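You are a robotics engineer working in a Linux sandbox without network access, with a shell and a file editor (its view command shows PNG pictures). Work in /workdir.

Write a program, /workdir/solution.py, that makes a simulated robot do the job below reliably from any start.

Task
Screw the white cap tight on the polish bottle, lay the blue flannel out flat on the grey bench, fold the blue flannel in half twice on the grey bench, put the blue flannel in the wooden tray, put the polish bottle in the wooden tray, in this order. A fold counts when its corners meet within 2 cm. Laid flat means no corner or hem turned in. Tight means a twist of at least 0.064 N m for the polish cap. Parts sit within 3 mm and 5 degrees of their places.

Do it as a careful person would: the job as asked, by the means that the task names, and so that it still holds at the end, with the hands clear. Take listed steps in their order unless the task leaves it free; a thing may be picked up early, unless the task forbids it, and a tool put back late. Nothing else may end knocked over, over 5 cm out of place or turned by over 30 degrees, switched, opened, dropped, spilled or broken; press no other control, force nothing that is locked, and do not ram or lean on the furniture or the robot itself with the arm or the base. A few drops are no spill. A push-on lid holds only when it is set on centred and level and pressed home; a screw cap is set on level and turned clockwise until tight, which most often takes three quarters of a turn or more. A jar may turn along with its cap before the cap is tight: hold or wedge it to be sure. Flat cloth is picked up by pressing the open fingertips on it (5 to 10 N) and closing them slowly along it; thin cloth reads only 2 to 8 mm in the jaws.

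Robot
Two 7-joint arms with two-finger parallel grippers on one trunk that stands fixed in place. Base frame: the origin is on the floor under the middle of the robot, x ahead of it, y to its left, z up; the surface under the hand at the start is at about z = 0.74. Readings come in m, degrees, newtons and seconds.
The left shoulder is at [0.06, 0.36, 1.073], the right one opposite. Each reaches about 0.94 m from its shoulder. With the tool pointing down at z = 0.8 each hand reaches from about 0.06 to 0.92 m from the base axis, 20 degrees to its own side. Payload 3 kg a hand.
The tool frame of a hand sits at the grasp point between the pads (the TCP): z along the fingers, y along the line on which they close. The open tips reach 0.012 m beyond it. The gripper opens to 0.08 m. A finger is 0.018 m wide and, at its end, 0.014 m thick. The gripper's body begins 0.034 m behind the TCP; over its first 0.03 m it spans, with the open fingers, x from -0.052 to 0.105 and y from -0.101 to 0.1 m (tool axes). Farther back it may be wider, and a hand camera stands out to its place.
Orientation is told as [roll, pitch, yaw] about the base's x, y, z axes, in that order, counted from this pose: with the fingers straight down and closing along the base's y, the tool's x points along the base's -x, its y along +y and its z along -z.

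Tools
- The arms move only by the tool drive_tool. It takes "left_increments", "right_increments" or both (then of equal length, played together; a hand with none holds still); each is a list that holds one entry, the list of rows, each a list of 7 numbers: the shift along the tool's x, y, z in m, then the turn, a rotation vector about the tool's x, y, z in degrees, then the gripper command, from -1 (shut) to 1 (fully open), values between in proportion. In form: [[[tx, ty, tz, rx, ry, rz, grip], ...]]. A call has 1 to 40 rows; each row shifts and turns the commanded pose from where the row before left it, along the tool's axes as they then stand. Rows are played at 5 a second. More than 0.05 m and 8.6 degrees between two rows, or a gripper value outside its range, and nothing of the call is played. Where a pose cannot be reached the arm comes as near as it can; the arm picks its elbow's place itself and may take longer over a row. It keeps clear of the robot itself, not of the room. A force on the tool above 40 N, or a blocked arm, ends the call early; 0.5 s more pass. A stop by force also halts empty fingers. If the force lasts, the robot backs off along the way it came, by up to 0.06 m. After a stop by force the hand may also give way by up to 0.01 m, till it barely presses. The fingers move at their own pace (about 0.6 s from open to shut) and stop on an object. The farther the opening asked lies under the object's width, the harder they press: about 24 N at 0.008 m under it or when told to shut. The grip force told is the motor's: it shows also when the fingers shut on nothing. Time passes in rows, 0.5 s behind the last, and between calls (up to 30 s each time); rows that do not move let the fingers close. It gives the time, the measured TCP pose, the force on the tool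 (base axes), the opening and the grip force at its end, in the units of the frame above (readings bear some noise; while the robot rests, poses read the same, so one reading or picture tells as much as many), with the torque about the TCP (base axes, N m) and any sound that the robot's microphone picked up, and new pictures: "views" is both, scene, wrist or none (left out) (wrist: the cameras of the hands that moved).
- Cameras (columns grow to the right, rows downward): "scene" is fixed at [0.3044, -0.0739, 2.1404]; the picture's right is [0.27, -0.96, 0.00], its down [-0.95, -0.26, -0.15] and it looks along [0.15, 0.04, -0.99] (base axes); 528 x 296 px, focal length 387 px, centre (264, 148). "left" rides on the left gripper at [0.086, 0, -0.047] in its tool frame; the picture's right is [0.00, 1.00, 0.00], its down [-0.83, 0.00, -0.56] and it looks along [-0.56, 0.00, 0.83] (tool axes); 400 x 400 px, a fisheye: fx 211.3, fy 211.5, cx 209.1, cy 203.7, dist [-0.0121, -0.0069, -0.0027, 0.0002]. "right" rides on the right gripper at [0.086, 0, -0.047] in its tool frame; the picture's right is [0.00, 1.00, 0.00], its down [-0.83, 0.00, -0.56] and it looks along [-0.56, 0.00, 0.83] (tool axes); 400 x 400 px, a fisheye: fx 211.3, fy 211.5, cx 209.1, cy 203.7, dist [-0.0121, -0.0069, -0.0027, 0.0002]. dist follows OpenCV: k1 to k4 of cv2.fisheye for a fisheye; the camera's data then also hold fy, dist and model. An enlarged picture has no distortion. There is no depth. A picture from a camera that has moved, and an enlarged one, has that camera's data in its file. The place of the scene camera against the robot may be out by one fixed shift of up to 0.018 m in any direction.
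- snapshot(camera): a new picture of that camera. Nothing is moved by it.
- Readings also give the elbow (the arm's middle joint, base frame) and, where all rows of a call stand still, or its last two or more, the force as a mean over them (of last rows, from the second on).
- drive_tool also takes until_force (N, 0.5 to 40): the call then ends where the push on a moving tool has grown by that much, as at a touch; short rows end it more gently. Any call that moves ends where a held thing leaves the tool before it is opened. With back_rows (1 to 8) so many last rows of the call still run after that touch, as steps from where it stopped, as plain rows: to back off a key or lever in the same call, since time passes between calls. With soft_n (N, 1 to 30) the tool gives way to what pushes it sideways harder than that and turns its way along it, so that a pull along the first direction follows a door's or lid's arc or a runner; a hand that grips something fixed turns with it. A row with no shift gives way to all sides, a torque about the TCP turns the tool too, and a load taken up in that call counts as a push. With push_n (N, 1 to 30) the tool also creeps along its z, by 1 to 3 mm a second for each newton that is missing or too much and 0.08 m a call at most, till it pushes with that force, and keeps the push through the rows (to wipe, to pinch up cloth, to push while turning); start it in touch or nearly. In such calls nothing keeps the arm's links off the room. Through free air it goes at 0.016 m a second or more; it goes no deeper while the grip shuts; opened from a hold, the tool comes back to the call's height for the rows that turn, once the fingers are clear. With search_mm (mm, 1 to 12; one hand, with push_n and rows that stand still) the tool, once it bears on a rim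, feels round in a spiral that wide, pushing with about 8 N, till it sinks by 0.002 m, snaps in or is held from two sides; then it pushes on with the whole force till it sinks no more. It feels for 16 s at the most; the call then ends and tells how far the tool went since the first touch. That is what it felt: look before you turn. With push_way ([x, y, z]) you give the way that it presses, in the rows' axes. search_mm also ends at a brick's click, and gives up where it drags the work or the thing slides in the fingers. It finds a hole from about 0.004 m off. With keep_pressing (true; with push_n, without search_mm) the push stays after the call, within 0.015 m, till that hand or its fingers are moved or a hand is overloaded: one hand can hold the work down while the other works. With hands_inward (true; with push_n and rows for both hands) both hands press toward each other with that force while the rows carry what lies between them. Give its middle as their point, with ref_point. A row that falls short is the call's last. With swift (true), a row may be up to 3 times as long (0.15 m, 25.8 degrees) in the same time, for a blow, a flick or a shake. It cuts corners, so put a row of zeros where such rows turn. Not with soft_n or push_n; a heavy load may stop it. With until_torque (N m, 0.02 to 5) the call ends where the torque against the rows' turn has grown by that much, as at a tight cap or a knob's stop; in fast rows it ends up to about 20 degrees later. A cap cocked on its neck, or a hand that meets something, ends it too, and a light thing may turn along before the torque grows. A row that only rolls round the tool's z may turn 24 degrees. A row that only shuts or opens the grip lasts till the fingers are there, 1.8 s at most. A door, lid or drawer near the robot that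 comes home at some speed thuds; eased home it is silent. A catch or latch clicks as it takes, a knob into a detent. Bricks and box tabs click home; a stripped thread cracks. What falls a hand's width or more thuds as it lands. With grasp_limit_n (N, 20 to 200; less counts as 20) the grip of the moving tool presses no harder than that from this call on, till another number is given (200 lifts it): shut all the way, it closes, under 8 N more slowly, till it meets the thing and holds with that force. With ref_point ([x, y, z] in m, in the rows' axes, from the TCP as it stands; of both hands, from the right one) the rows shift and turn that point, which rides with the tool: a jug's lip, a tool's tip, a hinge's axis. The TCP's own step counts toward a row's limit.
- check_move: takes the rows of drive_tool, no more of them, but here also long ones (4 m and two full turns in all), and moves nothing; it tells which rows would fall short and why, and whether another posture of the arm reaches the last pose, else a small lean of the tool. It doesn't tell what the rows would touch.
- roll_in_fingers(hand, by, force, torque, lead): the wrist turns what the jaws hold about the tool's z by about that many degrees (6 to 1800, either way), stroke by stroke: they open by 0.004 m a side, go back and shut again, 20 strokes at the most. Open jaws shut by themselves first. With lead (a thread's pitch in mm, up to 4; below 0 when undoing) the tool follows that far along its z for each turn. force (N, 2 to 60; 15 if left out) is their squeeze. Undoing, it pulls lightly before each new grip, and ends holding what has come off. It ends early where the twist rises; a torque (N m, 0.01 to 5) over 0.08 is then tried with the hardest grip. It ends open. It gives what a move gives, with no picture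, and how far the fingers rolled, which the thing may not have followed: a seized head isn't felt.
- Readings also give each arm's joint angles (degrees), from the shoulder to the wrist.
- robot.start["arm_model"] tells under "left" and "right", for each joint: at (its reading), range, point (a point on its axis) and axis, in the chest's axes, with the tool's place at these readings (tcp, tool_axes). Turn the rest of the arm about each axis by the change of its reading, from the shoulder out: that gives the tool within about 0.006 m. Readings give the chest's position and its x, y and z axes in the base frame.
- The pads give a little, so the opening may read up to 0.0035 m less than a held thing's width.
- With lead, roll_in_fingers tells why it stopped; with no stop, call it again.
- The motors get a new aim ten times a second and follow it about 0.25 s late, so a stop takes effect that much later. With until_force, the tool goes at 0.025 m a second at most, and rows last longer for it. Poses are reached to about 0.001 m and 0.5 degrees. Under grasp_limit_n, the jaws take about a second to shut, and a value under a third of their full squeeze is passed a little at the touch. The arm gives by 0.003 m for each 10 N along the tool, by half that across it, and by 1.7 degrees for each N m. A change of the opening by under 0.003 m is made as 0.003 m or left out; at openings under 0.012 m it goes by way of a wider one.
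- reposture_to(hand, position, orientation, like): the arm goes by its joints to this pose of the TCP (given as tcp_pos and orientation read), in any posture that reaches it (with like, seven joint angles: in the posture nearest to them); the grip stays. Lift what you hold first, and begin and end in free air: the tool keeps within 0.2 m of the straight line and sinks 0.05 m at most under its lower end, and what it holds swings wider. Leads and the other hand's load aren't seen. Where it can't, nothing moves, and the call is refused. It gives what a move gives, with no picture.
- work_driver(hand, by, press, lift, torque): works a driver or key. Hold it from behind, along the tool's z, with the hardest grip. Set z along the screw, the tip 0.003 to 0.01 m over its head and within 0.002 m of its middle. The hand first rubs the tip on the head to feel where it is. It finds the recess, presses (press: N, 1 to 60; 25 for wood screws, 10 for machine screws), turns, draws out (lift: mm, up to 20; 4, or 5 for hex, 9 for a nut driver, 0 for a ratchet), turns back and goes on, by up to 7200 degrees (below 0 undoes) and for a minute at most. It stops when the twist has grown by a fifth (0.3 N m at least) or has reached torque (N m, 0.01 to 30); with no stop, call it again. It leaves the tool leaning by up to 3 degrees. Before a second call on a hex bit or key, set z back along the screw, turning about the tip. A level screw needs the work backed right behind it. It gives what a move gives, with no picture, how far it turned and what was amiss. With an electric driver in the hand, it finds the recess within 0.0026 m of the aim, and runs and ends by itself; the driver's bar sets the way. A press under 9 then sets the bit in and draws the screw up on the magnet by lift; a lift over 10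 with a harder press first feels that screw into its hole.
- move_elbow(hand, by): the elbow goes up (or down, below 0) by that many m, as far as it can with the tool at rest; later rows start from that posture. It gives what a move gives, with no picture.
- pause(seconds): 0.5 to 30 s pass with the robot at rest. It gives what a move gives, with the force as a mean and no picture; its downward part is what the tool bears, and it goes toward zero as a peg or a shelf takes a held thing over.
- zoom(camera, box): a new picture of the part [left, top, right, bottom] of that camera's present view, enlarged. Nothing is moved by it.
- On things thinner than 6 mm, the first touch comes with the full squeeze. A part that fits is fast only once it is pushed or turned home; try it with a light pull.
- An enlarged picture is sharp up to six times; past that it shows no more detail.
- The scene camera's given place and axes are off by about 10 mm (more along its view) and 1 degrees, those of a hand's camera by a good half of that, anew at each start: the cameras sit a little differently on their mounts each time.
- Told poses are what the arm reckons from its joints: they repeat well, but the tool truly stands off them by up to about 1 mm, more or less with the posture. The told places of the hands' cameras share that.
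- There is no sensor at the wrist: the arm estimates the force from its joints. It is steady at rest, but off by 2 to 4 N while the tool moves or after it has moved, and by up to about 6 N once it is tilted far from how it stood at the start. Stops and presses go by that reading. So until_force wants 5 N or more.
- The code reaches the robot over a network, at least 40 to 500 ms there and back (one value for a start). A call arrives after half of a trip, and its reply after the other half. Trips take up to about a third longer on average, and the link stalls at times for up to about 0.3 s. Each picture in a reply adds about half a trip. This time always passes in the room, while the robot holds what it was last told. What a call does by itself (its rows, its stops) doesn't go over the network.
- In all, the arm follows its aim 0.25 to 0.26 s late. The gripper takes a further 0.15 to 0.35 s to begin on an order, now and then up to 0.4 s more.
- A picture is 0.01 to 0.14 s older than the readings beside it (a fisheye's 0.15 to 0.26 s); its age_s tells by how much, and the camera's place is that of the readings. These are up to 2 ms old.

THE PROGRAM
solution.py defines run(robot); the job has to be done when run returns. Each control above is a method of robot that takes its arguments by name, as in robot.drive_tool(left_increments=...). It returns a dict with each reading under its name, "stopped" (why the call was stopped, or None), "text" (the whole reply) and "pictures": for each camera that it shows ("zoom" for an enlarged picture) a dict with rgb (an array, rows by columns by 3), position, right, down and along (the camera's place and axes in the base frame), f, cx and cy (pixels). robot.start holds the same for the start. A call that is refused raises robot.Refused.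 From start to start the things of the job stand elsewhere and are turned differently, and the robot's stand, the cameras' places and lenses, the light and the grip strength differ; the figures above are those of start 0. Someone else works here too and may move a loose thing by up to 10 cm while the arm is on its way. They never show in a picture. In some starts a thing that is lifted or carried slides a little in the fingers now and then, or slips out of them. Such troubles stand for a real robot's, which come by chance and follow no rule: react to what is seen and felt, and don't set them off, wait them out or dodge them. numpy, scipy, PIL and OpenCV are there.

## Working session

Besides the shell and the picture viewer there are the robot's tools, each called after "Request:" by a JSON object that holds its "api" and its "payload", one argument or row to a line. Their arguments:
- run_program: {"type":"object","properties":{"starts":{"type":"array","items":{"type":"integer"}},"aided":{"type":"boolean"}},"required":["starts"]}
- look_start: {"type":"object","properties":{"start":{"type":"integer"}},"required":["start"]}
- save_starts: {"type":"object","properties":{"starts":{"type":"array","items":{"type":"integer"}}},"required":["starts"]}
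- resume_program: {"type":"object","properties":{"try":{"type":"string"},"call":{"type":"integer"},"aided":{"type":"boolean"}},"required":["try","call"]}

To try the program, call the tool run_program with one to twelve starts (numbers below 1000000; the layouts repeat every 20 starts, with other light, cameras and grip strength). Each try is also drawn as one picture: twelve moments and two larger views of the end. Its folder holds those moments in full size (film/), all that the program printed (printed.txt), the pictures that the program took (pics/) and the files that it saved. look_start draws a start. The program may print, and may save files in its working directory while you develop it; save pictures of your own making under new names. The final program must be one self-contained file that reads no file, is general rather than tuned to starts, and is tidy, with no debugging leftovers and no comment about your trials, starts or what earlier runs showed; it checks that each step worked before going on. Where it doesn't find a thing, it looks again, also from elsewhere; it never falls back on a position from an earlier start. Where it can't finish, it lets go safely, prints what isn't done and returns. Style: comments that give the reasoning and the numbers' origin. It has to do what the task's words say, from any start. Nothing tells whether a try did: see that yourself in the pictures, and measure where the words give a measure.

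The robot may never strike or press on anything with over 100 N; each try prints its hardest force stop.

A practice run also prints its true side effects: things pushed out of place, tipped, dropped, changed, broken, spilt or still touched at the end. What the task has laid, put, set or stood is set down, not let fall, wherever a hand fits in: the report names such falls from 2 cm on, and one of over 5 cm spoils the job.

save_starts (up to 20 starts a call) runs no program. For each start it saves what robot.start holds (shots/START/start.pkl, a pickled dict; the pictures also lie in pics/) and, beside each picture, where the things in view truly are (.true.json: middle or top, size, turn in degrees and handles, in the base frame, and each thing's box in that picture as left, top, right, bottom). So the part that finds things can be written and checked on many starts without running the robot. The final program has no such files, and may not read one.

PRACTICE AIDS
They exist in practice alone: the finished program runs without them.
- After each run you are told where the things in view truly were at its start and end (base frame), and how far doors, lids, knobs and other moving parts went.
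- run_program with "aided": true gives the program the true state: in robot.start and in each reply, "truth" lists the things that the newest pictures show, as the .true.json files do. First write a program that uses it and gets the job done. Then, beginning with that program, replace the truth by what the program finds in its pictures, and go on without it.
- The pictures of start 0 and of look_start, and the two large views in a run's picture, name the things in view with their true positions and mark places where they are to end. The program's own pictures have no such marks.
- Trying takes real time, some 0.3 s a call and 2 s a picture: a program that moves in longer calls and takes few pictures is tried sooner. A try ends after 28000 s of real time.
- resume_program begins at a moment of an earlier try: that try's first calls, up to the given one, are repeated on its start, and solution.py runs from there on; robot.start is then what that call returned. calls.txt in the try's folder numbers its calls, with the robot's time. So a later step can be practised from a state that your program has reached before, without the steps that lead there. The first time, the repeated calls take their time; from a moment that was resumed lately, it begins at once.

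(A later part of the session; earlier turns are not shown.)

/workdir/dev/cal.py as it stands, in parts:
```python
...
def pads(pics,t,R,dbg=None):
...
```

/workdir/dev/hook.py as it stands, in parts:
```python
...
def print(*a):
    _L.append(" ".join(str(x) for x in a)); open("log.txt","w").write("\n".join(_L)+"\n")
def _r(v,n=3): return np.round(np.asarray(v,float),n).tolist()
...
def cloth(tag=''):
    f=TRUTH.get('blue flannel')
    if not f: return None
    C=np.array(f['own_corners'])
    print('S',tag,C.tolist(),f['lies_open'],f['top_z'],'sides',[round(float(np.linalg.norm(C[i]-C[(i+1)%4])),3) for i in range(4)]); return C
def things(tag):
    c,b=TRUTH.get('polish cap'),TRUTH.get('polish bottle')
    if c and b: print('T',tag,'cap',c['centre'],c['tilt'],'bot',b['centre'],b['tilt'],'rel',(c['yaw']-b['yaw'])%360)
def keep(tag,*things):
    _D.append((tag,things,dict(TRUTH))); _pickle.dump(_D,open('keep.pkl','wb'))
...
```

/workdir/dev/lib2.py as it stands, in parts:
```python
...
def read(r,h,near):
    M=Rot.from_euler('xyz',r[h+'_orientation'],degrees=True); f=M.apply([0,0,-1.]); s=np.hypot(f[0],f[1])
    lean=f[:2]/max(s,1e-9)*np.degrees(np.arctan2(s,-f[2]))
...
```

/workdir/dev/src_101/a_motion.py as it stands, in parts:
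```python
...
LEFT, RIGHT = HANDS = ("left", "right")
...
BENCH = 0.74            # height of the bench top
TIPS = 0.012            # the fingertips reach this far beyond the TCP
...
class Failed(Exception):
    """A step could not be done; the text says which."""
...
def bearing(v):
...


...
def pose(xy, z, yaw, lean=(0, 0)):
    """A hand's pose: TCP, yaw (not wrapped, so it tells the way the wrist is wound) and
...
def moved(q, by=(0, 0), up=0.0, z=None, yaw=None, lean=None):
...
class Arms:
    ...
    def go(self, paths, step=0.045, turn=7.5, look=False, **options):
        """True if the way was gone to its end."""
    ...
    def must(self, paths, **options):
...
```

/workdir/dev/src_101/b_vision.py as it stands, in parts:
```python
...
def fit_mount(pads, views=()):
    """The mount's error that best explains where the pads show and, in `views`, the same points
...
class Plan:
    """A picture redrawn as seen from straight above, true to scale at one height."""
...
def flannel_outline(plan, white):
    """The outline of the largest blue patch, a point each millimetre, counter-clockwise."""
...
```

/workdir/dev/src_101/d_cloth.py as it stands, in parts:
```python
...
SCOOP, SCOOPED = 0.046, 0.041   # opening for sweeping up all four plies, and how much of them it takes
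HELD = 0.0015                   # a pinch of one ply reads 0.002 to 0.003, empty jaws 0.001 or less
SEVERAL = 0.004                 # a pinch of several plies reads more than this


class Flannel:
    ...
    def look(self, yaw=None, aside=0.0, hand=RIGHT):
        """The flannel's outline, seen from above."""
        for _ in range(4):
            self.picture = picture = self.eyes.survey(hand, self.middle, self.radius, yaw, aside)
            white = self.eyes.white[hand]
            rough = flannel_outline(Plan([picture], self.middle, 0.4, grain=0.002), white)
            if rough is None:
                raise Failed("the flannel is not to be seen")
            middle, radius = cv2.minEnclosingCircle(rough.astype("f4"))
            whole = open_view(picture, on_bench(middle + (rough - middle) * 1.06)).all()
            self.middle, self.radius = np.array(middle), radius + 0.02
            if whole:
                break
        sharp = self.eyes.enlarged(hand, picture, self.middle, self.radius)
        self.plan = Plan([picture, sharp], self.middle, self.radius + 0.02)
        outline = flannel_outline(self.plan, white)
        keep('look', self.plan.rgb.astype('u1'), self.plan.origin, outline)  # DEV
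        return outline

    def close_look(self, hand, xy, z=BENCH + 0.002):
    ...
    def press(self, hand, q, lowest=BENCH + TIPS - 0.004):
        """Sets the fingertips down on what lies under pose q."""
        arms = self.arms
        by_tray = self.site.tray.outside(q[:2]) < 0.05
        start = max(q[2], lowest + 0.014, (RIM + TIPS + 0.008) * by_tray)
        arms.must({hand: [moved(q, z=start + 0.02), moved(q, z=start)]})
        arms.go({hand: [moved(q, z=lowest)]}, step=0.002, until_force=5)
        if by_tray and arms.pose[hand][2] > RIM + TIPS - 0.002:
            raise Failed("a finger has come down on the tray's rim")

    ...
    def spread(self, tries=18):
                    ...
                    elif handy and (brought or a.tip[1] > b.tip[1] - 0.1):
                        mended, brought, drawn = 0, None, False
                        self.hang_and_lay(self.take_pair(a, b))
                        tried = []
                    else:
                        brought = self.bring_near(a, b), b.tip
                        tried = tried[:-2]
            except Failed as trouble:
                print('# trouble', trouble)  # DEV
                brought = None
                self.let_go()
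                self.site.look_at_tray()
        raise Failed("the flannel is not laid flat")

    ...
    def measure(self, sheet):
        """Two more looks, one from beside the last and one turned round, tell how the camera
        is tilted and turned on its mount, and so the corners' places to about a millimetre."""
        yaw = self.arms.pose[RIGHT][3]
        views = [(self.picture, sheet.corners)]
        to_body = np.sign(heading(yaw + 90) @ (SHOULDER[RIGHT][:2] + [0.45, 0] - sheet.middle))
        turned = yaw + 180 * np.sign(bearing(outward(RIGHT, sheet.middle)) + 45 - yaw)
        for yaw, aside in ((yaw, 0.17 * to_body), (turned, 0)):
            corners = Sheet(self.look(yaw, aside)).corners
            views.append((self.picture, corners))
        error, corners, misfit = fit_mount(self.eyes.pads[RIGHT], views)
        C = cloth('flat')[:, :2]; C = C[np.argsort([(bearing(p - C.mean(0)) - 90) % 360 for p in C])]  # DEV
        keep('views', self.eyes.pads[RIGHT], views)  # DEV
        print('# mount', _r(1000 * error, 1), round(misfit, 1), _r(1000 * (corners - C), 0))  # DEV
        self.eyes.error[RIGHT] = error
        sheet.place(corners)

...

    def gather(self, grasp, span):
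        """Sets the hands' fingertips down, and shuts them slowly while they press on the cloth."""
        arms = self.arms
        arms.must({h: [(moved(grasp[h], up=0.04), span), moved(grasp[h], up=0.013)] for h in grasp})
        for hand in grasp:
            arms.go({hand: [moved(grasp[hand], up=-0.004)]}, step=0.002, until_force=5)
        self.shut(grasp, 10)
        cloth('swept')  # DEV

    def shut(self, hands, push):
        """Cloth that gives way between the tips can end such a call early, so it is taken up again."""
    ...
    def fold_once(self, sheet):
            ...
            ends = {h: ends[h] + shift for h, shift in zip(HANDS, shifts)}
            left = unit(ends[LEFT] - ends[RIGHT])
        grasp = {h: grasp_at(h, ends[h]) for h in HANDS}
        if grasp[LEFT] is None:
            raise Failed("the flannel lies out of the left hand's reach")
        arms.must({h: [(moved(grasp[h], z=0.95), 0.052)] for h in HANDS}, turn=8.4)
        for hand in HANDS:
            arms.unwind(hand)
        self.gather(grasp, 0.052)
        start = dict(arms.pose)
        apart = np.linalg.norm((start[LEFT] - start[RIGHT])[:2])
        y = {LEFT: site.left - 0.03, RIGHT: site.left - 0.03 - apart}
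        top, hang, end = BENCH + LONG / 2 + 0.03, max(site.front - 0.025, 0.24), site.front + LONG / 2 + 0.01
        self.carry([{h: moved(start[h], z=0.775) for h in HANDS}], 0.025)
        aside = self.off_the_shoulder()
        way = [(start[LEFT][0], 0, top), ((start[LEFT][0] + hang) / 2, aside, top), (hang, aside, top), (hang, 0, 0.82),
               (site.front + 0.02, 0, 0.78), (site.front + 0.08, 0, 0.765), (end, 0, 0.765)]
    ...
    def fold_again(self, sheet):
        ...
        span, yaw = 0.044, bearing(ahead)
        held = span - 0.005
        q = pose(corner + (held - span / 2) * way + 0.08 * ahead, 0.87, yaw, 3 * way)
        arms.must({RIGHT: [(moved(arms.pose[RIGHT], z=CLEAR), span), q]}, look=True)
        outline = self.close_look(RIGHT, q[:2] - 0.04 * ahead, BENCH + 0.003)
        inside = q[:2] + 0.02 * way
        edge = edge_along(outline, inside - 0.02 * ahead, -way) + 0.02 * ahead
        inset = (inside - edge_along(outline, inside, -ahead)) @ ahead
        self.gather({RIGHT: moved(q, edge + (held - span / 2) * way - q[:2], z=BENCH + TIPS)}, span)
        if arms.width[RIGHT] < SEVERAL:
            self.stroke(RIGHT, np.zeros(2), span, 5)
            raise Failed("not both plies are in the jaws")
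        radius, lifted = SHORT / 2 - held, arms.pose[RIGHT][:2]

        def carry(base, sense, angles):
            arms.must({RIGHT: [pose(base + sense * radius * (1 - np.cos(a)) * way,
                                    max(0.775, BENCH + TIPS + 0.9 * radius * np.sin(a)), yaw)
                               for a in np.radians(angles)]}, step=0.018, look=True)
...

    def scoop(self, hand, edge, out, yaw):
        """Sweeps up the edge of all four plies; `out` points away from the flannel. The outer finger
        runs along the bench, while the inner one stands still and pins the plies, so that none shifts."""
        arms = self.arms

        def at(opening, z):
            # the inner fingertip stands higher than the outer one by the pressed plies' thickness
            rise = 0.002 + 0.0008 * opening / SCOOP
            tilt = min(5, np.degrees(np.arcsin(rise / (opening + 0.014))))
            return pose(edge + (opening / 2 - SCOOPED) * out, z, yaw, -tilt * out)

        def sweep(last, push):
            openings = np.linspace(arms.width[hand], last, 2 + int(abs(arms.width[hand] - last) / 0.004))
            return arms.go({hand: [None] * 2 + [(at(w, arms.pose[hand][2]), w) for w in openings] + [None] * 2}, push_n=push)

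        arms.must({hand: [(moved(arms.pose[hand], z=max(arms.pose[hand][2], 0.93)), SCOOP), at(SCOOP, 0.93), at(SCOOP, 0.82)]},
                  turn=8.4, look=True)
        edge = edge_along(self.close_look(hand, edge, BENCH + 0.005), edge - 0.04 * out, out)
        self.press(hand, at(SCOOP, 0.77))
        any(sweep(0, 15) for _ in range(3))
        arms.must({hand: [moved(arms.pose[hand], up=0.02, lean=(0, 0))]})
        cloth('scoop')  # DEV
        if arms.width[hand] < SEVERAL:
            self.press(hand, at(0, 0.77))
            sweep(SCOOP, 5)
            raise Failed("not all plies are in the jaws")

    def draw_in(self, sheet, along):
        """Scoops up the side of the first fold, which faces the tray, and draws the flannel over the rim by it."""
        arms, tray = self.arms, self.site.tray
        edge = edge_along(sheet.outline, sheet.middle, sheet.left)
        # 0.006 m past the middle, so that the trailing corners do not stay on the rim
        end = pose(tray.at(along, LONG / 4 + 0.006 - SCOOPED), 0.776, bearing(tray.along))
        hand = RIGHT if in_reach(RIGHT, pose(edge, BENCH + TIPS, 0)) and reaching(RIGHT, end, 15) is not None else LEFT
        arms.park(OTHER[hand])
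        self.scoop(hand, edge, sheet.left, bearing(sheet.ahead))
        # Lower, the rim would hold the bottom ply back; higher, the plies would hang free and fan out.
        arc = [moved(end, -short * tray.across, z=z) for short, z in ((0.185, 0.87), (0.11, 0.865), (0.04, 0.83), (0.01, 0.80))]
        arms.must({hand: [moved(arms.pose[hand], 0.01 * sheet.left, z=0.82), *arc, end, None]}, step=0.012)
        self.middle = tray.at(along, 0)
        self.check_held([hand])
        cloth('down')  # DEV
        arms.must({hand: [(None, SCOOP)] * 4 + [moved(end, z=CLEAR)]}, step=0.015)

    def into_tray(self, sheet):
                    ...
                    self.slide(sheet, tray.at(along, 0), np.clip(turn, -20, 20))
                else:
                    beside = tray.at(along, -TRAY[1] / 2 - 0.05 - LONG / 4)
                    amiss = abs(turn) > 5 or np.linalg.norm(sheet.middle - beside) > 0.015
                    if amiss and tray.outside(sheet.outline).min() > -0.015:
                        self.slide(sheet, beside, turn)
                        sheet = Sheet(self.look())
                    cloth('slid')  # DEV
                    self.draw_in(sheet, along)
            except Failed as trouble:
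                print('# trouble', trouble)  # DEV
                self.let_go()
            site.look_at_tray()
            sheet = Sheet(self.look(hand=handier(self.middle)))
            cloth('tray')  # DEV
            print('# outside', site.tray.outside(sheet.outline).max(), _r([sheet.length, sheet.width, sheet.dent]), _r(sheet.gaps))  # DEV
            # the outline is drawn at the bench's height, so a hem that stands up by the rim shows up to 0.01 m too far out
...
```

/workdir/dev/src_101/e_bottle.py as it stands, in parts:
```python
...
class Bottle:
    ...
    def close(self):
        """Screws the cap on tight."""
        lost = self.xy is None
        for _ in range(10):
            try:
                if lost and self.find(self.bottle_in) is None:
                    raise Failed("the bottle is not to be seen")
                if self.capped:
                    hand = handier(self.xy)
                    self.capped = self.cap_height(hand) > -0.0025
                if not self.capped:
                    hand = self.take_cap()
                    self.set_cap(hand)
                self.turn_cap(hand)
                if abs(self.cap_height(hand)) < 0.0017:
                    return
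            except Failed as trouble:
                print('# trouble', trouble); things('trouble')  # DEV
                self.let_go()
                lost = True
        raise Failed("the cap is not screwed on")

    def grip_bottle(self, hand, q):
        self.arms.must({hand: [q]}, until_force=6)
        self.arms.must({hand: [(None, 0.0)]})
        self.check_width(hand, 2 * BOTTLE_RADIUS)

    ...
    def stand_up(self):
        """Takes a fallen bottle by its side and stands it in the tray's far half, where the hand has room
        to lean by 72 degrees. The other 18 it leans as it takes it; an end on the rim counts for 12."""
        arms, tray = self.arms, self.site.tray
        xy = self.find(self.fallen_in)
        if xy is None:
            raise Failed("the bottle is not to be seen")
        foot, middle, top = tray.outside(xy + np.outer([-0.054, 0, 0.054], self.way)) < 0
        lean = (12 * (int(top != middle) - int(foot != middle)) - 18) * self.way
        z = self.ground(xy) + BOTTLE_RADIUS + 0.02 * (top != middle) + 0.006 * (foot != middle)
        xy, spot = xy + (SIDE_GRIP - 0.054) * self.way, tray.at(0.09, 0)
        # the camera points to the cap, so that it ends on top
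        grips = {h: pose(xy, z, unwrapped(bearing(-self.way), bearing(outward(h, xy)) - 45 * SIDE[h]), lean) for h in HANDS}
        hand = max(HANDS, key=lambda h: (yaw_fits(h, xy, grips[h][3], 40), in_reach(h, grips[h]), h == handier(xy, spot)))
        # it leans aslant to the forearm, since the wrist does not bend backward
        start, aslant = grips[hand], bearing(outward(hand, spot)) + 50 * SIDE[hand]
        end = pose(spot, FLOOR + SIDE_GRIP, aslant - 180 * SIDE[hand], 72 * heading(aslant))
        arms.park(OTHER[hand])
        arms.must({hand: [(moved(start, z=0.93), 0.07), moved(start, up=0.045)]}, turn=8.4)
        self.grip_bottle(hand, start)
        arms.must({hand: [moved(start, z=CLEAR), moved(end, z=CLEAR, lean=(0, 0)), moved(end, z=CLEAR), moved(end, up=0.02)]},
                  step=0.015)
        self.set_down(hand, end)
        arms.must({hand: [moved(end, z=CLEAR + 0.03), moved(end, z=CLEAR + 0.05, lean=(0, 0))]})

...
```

```bash
cd /workdir; for s in 1075 1076; do echo == $s; grep -h "sweep:\|scoop:\|S scoop\|trouble" runs/101_start$s/log.txt | cut -c1-110 | sed 's/S scoop .*\]\] /S scoop /'; done; ls runs/101_start1076/*.jpg | tail -22 | xargs -n1 basename | tr '\n' ' '; cat dev/sh.py
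```

```text
== 1075
# trouble stopped in row 19 (right hand): the held thing left the tool; the commanded pose is now the measured
305 scoop:1365 t753+7.9(8) r[0.527, -0.039, 0.82][-3, 0, -7] w46.0 F[0, 0, 1] q[-1, 33, 35, 120, -34, 39, 65] 
308 sweep:1363 t762+4.2(21) r[0.525, -0.062, 0.755][-4, -1, -7] w6.0 F[1, 5, 14] q[3, 40, 28, 120, -42, 33, 70
309 scoop:1370 t763+1.5(7) r[0.524, -0.065, 0.768][-1, 0, -7] w2.3 F[0, 2, 2] q[-1, 38, 31, 122, -39, 31, 66] 
S scoop 0.23 
312 sweep:1363 t771+4.0(19) r[0.527, -0.042, 0.755][-3, 0, -7] w46.2 F[-1, -1, 6] q[4, 41, 28, 118, -40, 33, 7
# trouble not all plies are in the jaws
326 scoop:1365 t809+4.3(3) r[0.529, -0.041, 0.82][-3, 0, -7] w46.0 F[1, 1, 2] q[-5, 35, 39, 120, -38, 40, 67] 
329 sweep:1363 t818+4.7(21) r[0.527, -0.064, 0.754][-5, 0, -7] w3.9 F[-1, 5, 16] q[0, 41, 31, 119, -44, 36, 70
330 scoop:1370 t820+1.0(5) r[0.526, -0.066, 0.769][0, 0, -7] w3.7 F[0, 1, 2] q[-4, 39, 33, 122, -42, 31, 68]  
S scoop 0.23 
333 sweep:1363 t828+4.0(16) r[0.529, -0.045, 0.754][-2, 0, -6] w46.6 F[-1, -2, 5] q[1, 42, 31, 118, -43, 34, 7
# trouble not all plies are in the jaws
340 scoop:1365 t852+4.3(4) r[0.529, -0.06, 0.819][-3, 0, -7] w45.6 F[-1, 0, 2] q[-9, 34, 41, 122, -40, 39, 67]
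343 sweep:1363 t861+4.2(21) r[0.527, -0.081, 0.754][-5, 0, -7] w4.3 F[0, 5, 13] q[-3, 40, 32, 121, -46, 34, 71
344 scoop:1370 t862+1.0(5) r[0.525, -0.084, 0.768][0, 0, -7] w4.1 F[0, 1, 2] q[-7, 38, 34, 124, -44, 31, 68]  
S scoop 0.22 
== 1076
# trouble the flannel has slipped from a hand
370 scoop:1365 t813+7.0(7) r[0.634, -0.271, 0.82][-3, 0, -4] w46.0 F[0, 0, 1] q[-14, 31, 23, 119, -25, 35, 31]
373 sweep:1363 t821+4.0(18) r[0.634, -0.292, 0.755][-5, 0, -4] w3.4 F[0, 5, 14] q[-10, 39, 16, 116, -31, 30, 3
374 scoop:1370 t821+0.8(4) r[0.632, -0.294, 0.768][0, 0, -4] w3.4 F[-2, 0, 0] q[-15, 37, 20, 118, -26, 29, 29]
S scoop 0.22 
377 sweep:1363 t829+3.8(15) r[0.633, -0.272, 0.755][-3, 0, -4] w46.5 F[-2, -4, 6] q[-10, 39, 17, 116, -28, 30,
# trouble not all plies are in the jaws
382 scoop:1365 t840+3.6(4) r[0.634, -0.282, 0.82][-2, 0, -5] w45.6 F[-2, 0, 1] q[-13, 30, 21, 119, -23, 34, 29
385 sweep:1363 t847+4.0(15) r[0.635, -0.306, 0.756][-4, 0, -4] w7.2 F[0, 5, 15] q[-10, 38, 14, 117, -28, 29, 3
386 scoop:1370 t848+0.7(4) r[0.633, -0.307, 0.768][0, 0, -4] w3.8 F[-1, -1, -1] q[-14, 37, 18, 119, -24, 28, 2
S scoop 0.22 0
389 sweep:1363 t855+3.8(17) r[0.634, -0.286, 0.755][-3, 0, -4] w46.5 F[0, -3, 4] q[-9, 38, 15, 117, -27, 28, 3
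# trouble not all plies are in the jaws
394 scoop:1365 t866+3.4(3) r[0.631, -0.286, 0.82][-3, 0, -6] w45.4 F[-1, -1, 0] q[-12, 30, 19, 120, -22, 34, 3
397 sweep:1363 t874+4.0(17) r[0.63, -0.312, 0.755][-5, 0, -6] w6.5 F[0, 6, 14] q[-9, 38, 13, 118, -27, 28, 32]
398 scoop:1370 t874+0.8(4) r[0.628, -0.315, 0.768][0, 0, -6] w3.8 F[-1, 0, -2] q[-15, 36, 17, 120, -22, 27, 26
S scoop 0.22 
401 sweep:1363 t882+3.8(14) r[0.63, -0.292, 0.755][-3, 0, -7] w46.5 F[-2, -2, 4] q[-9, 38, 14, 118, -25, 28, 3
# trouble not all plies are in the jaws
413 scoop:1365 t904+3.6(4) r[0.634, -0.276, 0.82][-2, 0, -2] w45.4 F[-1, -1, 1] q[-10, 30, 18, 119, -20, 34, 2
416 sweep:1363 t912+3.9(12) r[0.635, -0.301, 0.755][-5, 0, -2] w3.4 F[-2, 4, 12] q[-6, 38, 12, 117, -26, 28, 2
417 scoop:1370 t913+0.8(2) r[0.633, -0.303, 0.768][0, 0, -2] w3.2 F[-1, -2, 0] q[-12, 36, 17, 119, -21, 28, 22
S scoop 0.23 0
420 sweep:1363 t921+3.8(12) r[0.633, -0.281, 0.754][-3, 0, -2] w46.2 F[-2, -3, 5] q[-7, 38, 14, 117, -24, 28, 
# trouble not all plies are in the jaws
c361_zoom.jpg c362_right.jpg c368_right.jpg c369_zoom.jpg c370_right.jpg c379_right.jpg c380_right.jpg c381_zoom.jpg c382_right.jpg c391_right.jpg c392_right.jpg c393_zoom.jpg c394_right.jpg c403_right.jpg c404_right.jpg c405_zoom.jpg c411_right.jpg c412_zoom.jpg c413_right.jpg c422_right.jpg c423_right.jpg c424_zoom.jpg # montage of a run's wrist pictures: python3 dev/sh.py RUN from to [hand]
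import sys,glob,re,cv2,numpy as np
fs=[f for f in sorted(glob.glob('/workdir/runs/%s*/c*.jpg'%sys.argv[1])) if int(sys.argv[2])<=int(f.split('/')[-1][1:4])<=int(sys.argv[3]) and (len(sys.argv)<5 or re.search(sys.argv[4],f.split('/')[-1]))]
ims=[]
for f in fs:
    im=cv2.imread(f)
    if 'zoom' not in f: im=im[120:400,60:340]
    im=cv2.resize(im,(420,420),interpolation=cv2.INTER_CUBIC); cv2.putText(im,f.split('/')[-1][:-4],(4,16),0,0.55,(0,255,255),1); ims.append(im)
n=4
while len(ims)%n: ims.append(np.zeros_like(ims[0]))
cv2.imwrite('/workdir/dev/m.png',np.vstack([np.hstack(ims[i:i+n]) for i in range(0,len(ims),n)]))
```

```bash
cd /workdir; ls runs/101_start1076/film runs/101_start1076 | grep -v "^c[0-9]" | tr '\n' ' '; grep -h "S scoop" runs/101_start107[56]/log.txt | sed 's/.*\]\] //' | cut -c1-12; echo; grep -h "S scoop" runs/095*/log.txt | sed 's/.*\]\] //' | cut -c1-12 | tr '\n' ' '; grep -h -B1 "S scoop" runs/095*/log.txt | grep -o " w[0-9.]*" | tr '\n' ' '; python3 dev/sh.py 101_start1076 368 424 'right'
```

```text
runs/101_start1076: calls.txt film film.png keep.pkl log.txt pics printed.txt solution.py  runs/101_start1076/film: 00_0s.png 01_39s.png 02_73s.png 03_97s.png 04_143s.png 05_208s.png 06_298s.png 07_418s.png 08_579s.png 09_678s.png 10_802s.png 11_931s.png 0.23 0.792 s
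0.23 0.784 s
0.22 0.803 s
0.22 0.796 s
0.22 0.787 s
0.22 0.794 s
0.23 0.789 s

0.22 0.775 s 0.21 0.785 s 0.21 0.782 s 0.22 0.799 s 0.22 0.783 s 0.22 0.785 s 0.22 0.781 s 0.22 0.788 s 0.22 0.776 s 0.22 0.775 s 0.19 0.81 si 0.18 0.812 s  w14.5  w7.7  w6.4  w4.7  w8.5  w7.2  w7.1  w6.6  w14.2  w12.9  w8.3  w8.6 
```

View /workdir/dev/m.png

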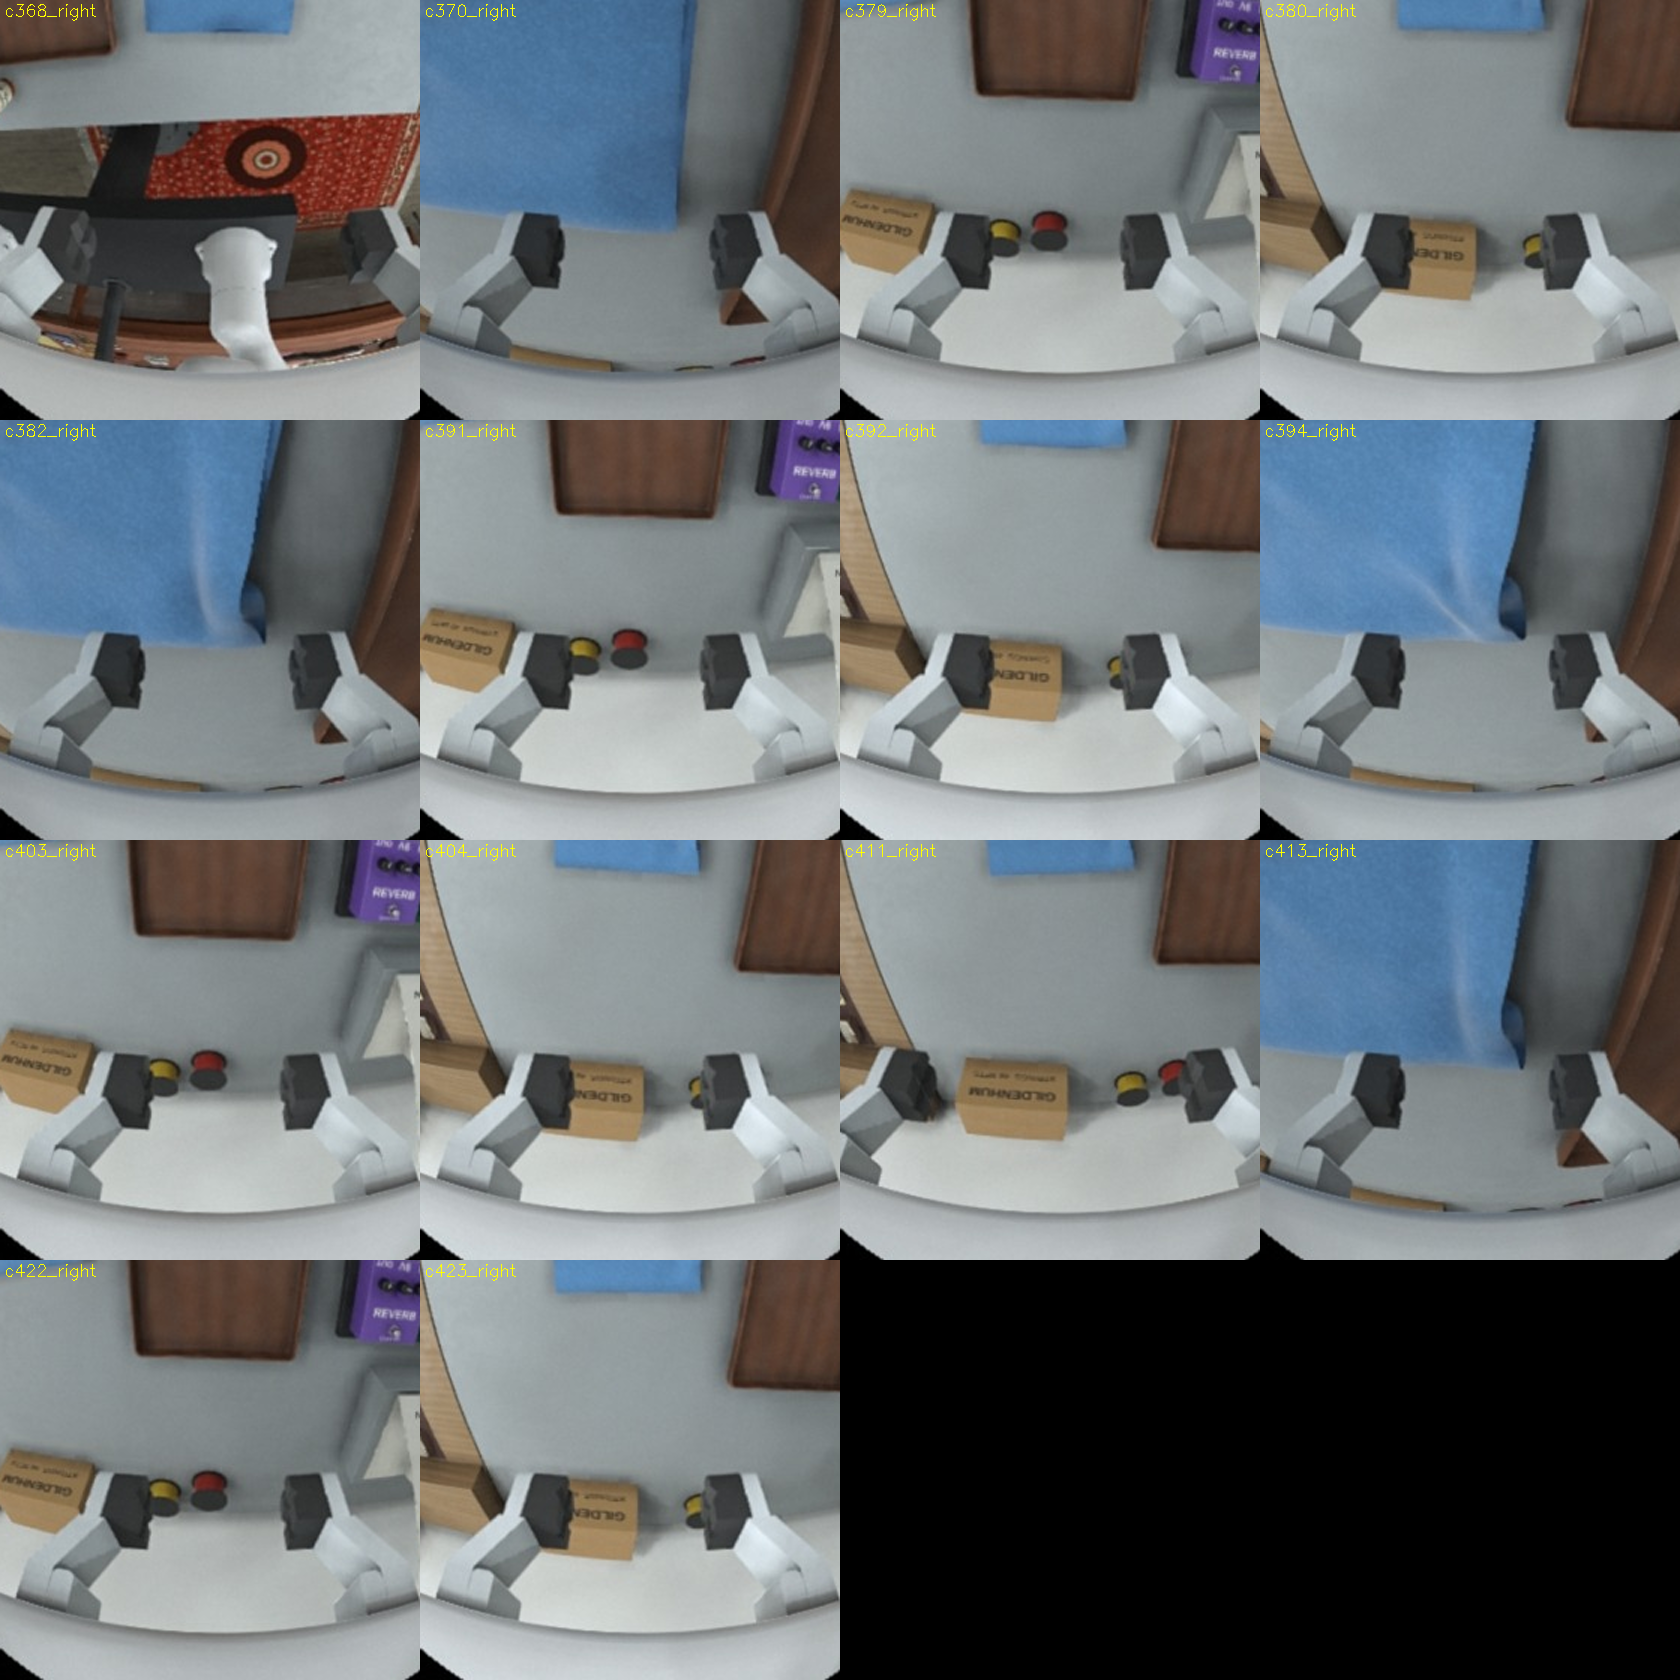

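```bash
cd /workdir; for s in 1067 1069 1073 1074 1075 1076 1077 1078 1079; do echo $s $(grep -h "shut:" runs/101_start$s/log.txt | grep -o " w[0-9.]*" | tr -d '\n'); done
python3 - <<'E'
import re
def sub(f,a,b,n=1):
    s=open(f).read(); assert s.count(a)==n,(f,a,s.count(a)); open(f,'w').write(s.replace(a,b))
f='src/d_cloth.py'
sub(f,'''HELD = 0.0015                   # a pinch of one ply reads 0.002 to 0.003, empty jaws 0.001 or less
SEVERAL = 0.004                 # a pinch of several plies reads more than this
''','''LAYER = 0.001                   # each layer of cloth between the pads adds about this to the opening
HELD = 1.5 * LAYER              # a pinch doubles the cloth, and empty jaws read 0.001 or less
''')
sub(f,'def gather(self, grasp, span):','def gather(self, grasp, span, push):')
sub(f,'self.shut(grasp, 10)','self.shut(grasp, push)')
sub(f,'self.gather(grasp, 0.052)','self.gather(grasp, 0.052, 10)     # firmly: if one tip slides, the pinch is off the middle line')
sub(f,'z=BENCH + TIPS)}, span)','z=BENCH + TIPS)}, span, 7)')
sub(f,'if arms.width[RIGHT] < SEVERAL:','if arms.width[RIGHT] < 4 * LAYER:')
sub(f,'''    def scoop(self, hand, edge, out, yaw):
        """Sweeps up the edge of all four plies; `out` points away from the flannel. The outer finger
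        runs along the bench, while the inner one stands still and pins the plies, so that none shifts."""
''','''    def scoop(self, hand, edge, out, yaw, again):
        """Sweeps up the edge of all four plies; `out` points away from the flannel. The outer finger
        runs along the bench, while the inner one stands still and pins the plies, so that none shifts.
        They arch up double, so four layers in the jaws may be the upper two plies alone. Swept `again`,
        they stand up single along their crease, and four layers are all of them."""
''')
sub(f,'rise = 0.002 + 0.0008 * opening / SCOOP','rise = 0.002 + 0.0008 * opening / SCOOP + 0.0005 * again')
sub(f,'if arms.width[hand] < SEVERAL:','if arms.width[hand] < (3 if again else 5) * LAYER:')
sub(f,'def draw_in(self, sheet, along):','def draw_in(self, sheet, along, again):')
sub(f,'self.scoop(hand, edge, sheet.left, bearing(sheet.ahead))','self.scoop(hand, edge, sheet.left, bearing(sheet.ahead), again)')
sub(f,'self.draw_in(sheet, along)','self.draw_in(sheet, along, again=attempt > 0)')
sub(f,'''        for _ in range(4):
            tray = site.tray''','''        for attempt in range(6):
            tray = site.tray''')
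sub(f,'''        outline = flannel_outline(self.plan, white)
        keep('look', self.plan.rgb.astype('u1'), self.plan.origin, outline)  # DEV
        return outline
''','''        outline = flannel_outline(plan, white)
        keep('look', plan.rgb.astype('u1'), plan.origin, outline)  # DEV
        return rough if outline is None else outline
''')
sub(f,'self.plan = Plan([picture, sharp]','plan = Plan([picture, sharp]')
sub(f,"print('# trouble', trouble)  # DEV","print(\"Setback:\", trouble)",4)
sub(f,'''        C = cloth('flat')[:, :2]; C = C[np.argsort([(bearing(p - C.mean(0)) - 90) % 360 for p in C])]  # DEV
''','')
sub(f,", round(misfit, 1), _r(1000 * (corners - C), 0))  # DEV",")  # DEV")
sub(f,'error, corners, misfit = fit_mount(self.eyes.pads[RIGHT], views)','error, corners, _ = fit_mount(self.eyes.pads[RIGHT], views)')
f='src/e_bottle.py'
sub(f,"print('# trouble', trouble); things('trouble')  # DEV","print(\"Setback:\", trouble)\n                things('trouble')  # DEV",2)
sub(f,'''        self.arms.must({hand: [q]}, until_force=6)
        self.arms.must({hand: [(None, 0.0)]})
''','''        arms = self.arms
        arms.go({hand: [q]}, until_force=6)
        if arms.pose[hand][2] > q[2] + 0.006:
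            raise Failed("the hand cannot get round the bottle")
        arms.must({hand: [(None, 0.0)]})
''')
sub(f,'(moved(start, z=0.93), 0.07), moved(start, up=0.045)','(moved(start, z=0.93), 0.06), moved(start, up=0.045)')
E
grep -n "self.plan" src/*.py; grep -n "trouble" dev/st.py dev/mock.py | head; awk 'length>118 && !/# DEV/{print FILENAME": "FNR": "length}' src/*.py
```

```text
1067 w5.4 w5.4 w2.3 w2.3 w6.5 w6.5
1069 w5.4 w6.1 w6.6
1073 w3.5 w4.7 w7.8
1074 w5.9 w2.5 w7.3 w6.9
1075 w2.9 w2.3 w6.7
1076 w5.1 w2.9 w6.5
1077 w2.9 w2.8 w6.0
1078 w10.1 w10.3 w2.3 w2.3 w7.2
1079 w5.3 w4.5 w6.7
src/b_vision.py: 221: 121
src/c_eyes.py: 74: 122
src/d_cloth.py: 223: 125
src/d_cloth.py: 256: 119
src/d_cloth.py: 273: 131
src/d_cloth.py: 277: 128
src/d_cloth.py: 330: 124
src/d_cloth.py: 400: 123
src/d_cloth.py: 417: 123
src/d_cloth.py: 438: 120
src/d_cloth.py: 456: 125
src/d_cloth.py: 600: 125
src/d_cloth.py: 602: 127
src/d_cloth.py: 620: 119
src/d_cloth.py: 624: 128
src/d_cloth.py: 658: 123
src/e_bottle.py: 79: 125
src/e_bottle.py: 157: 121
src/e_bottle.py: 186: 122
src/e_bottle.py: 217: 124
src/e_bottle.py: 223: 126
src/e_bottle.py: 345: 124
src/e_bottle.py: 346: 122
src/e_bottle.py: 353: 126
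```

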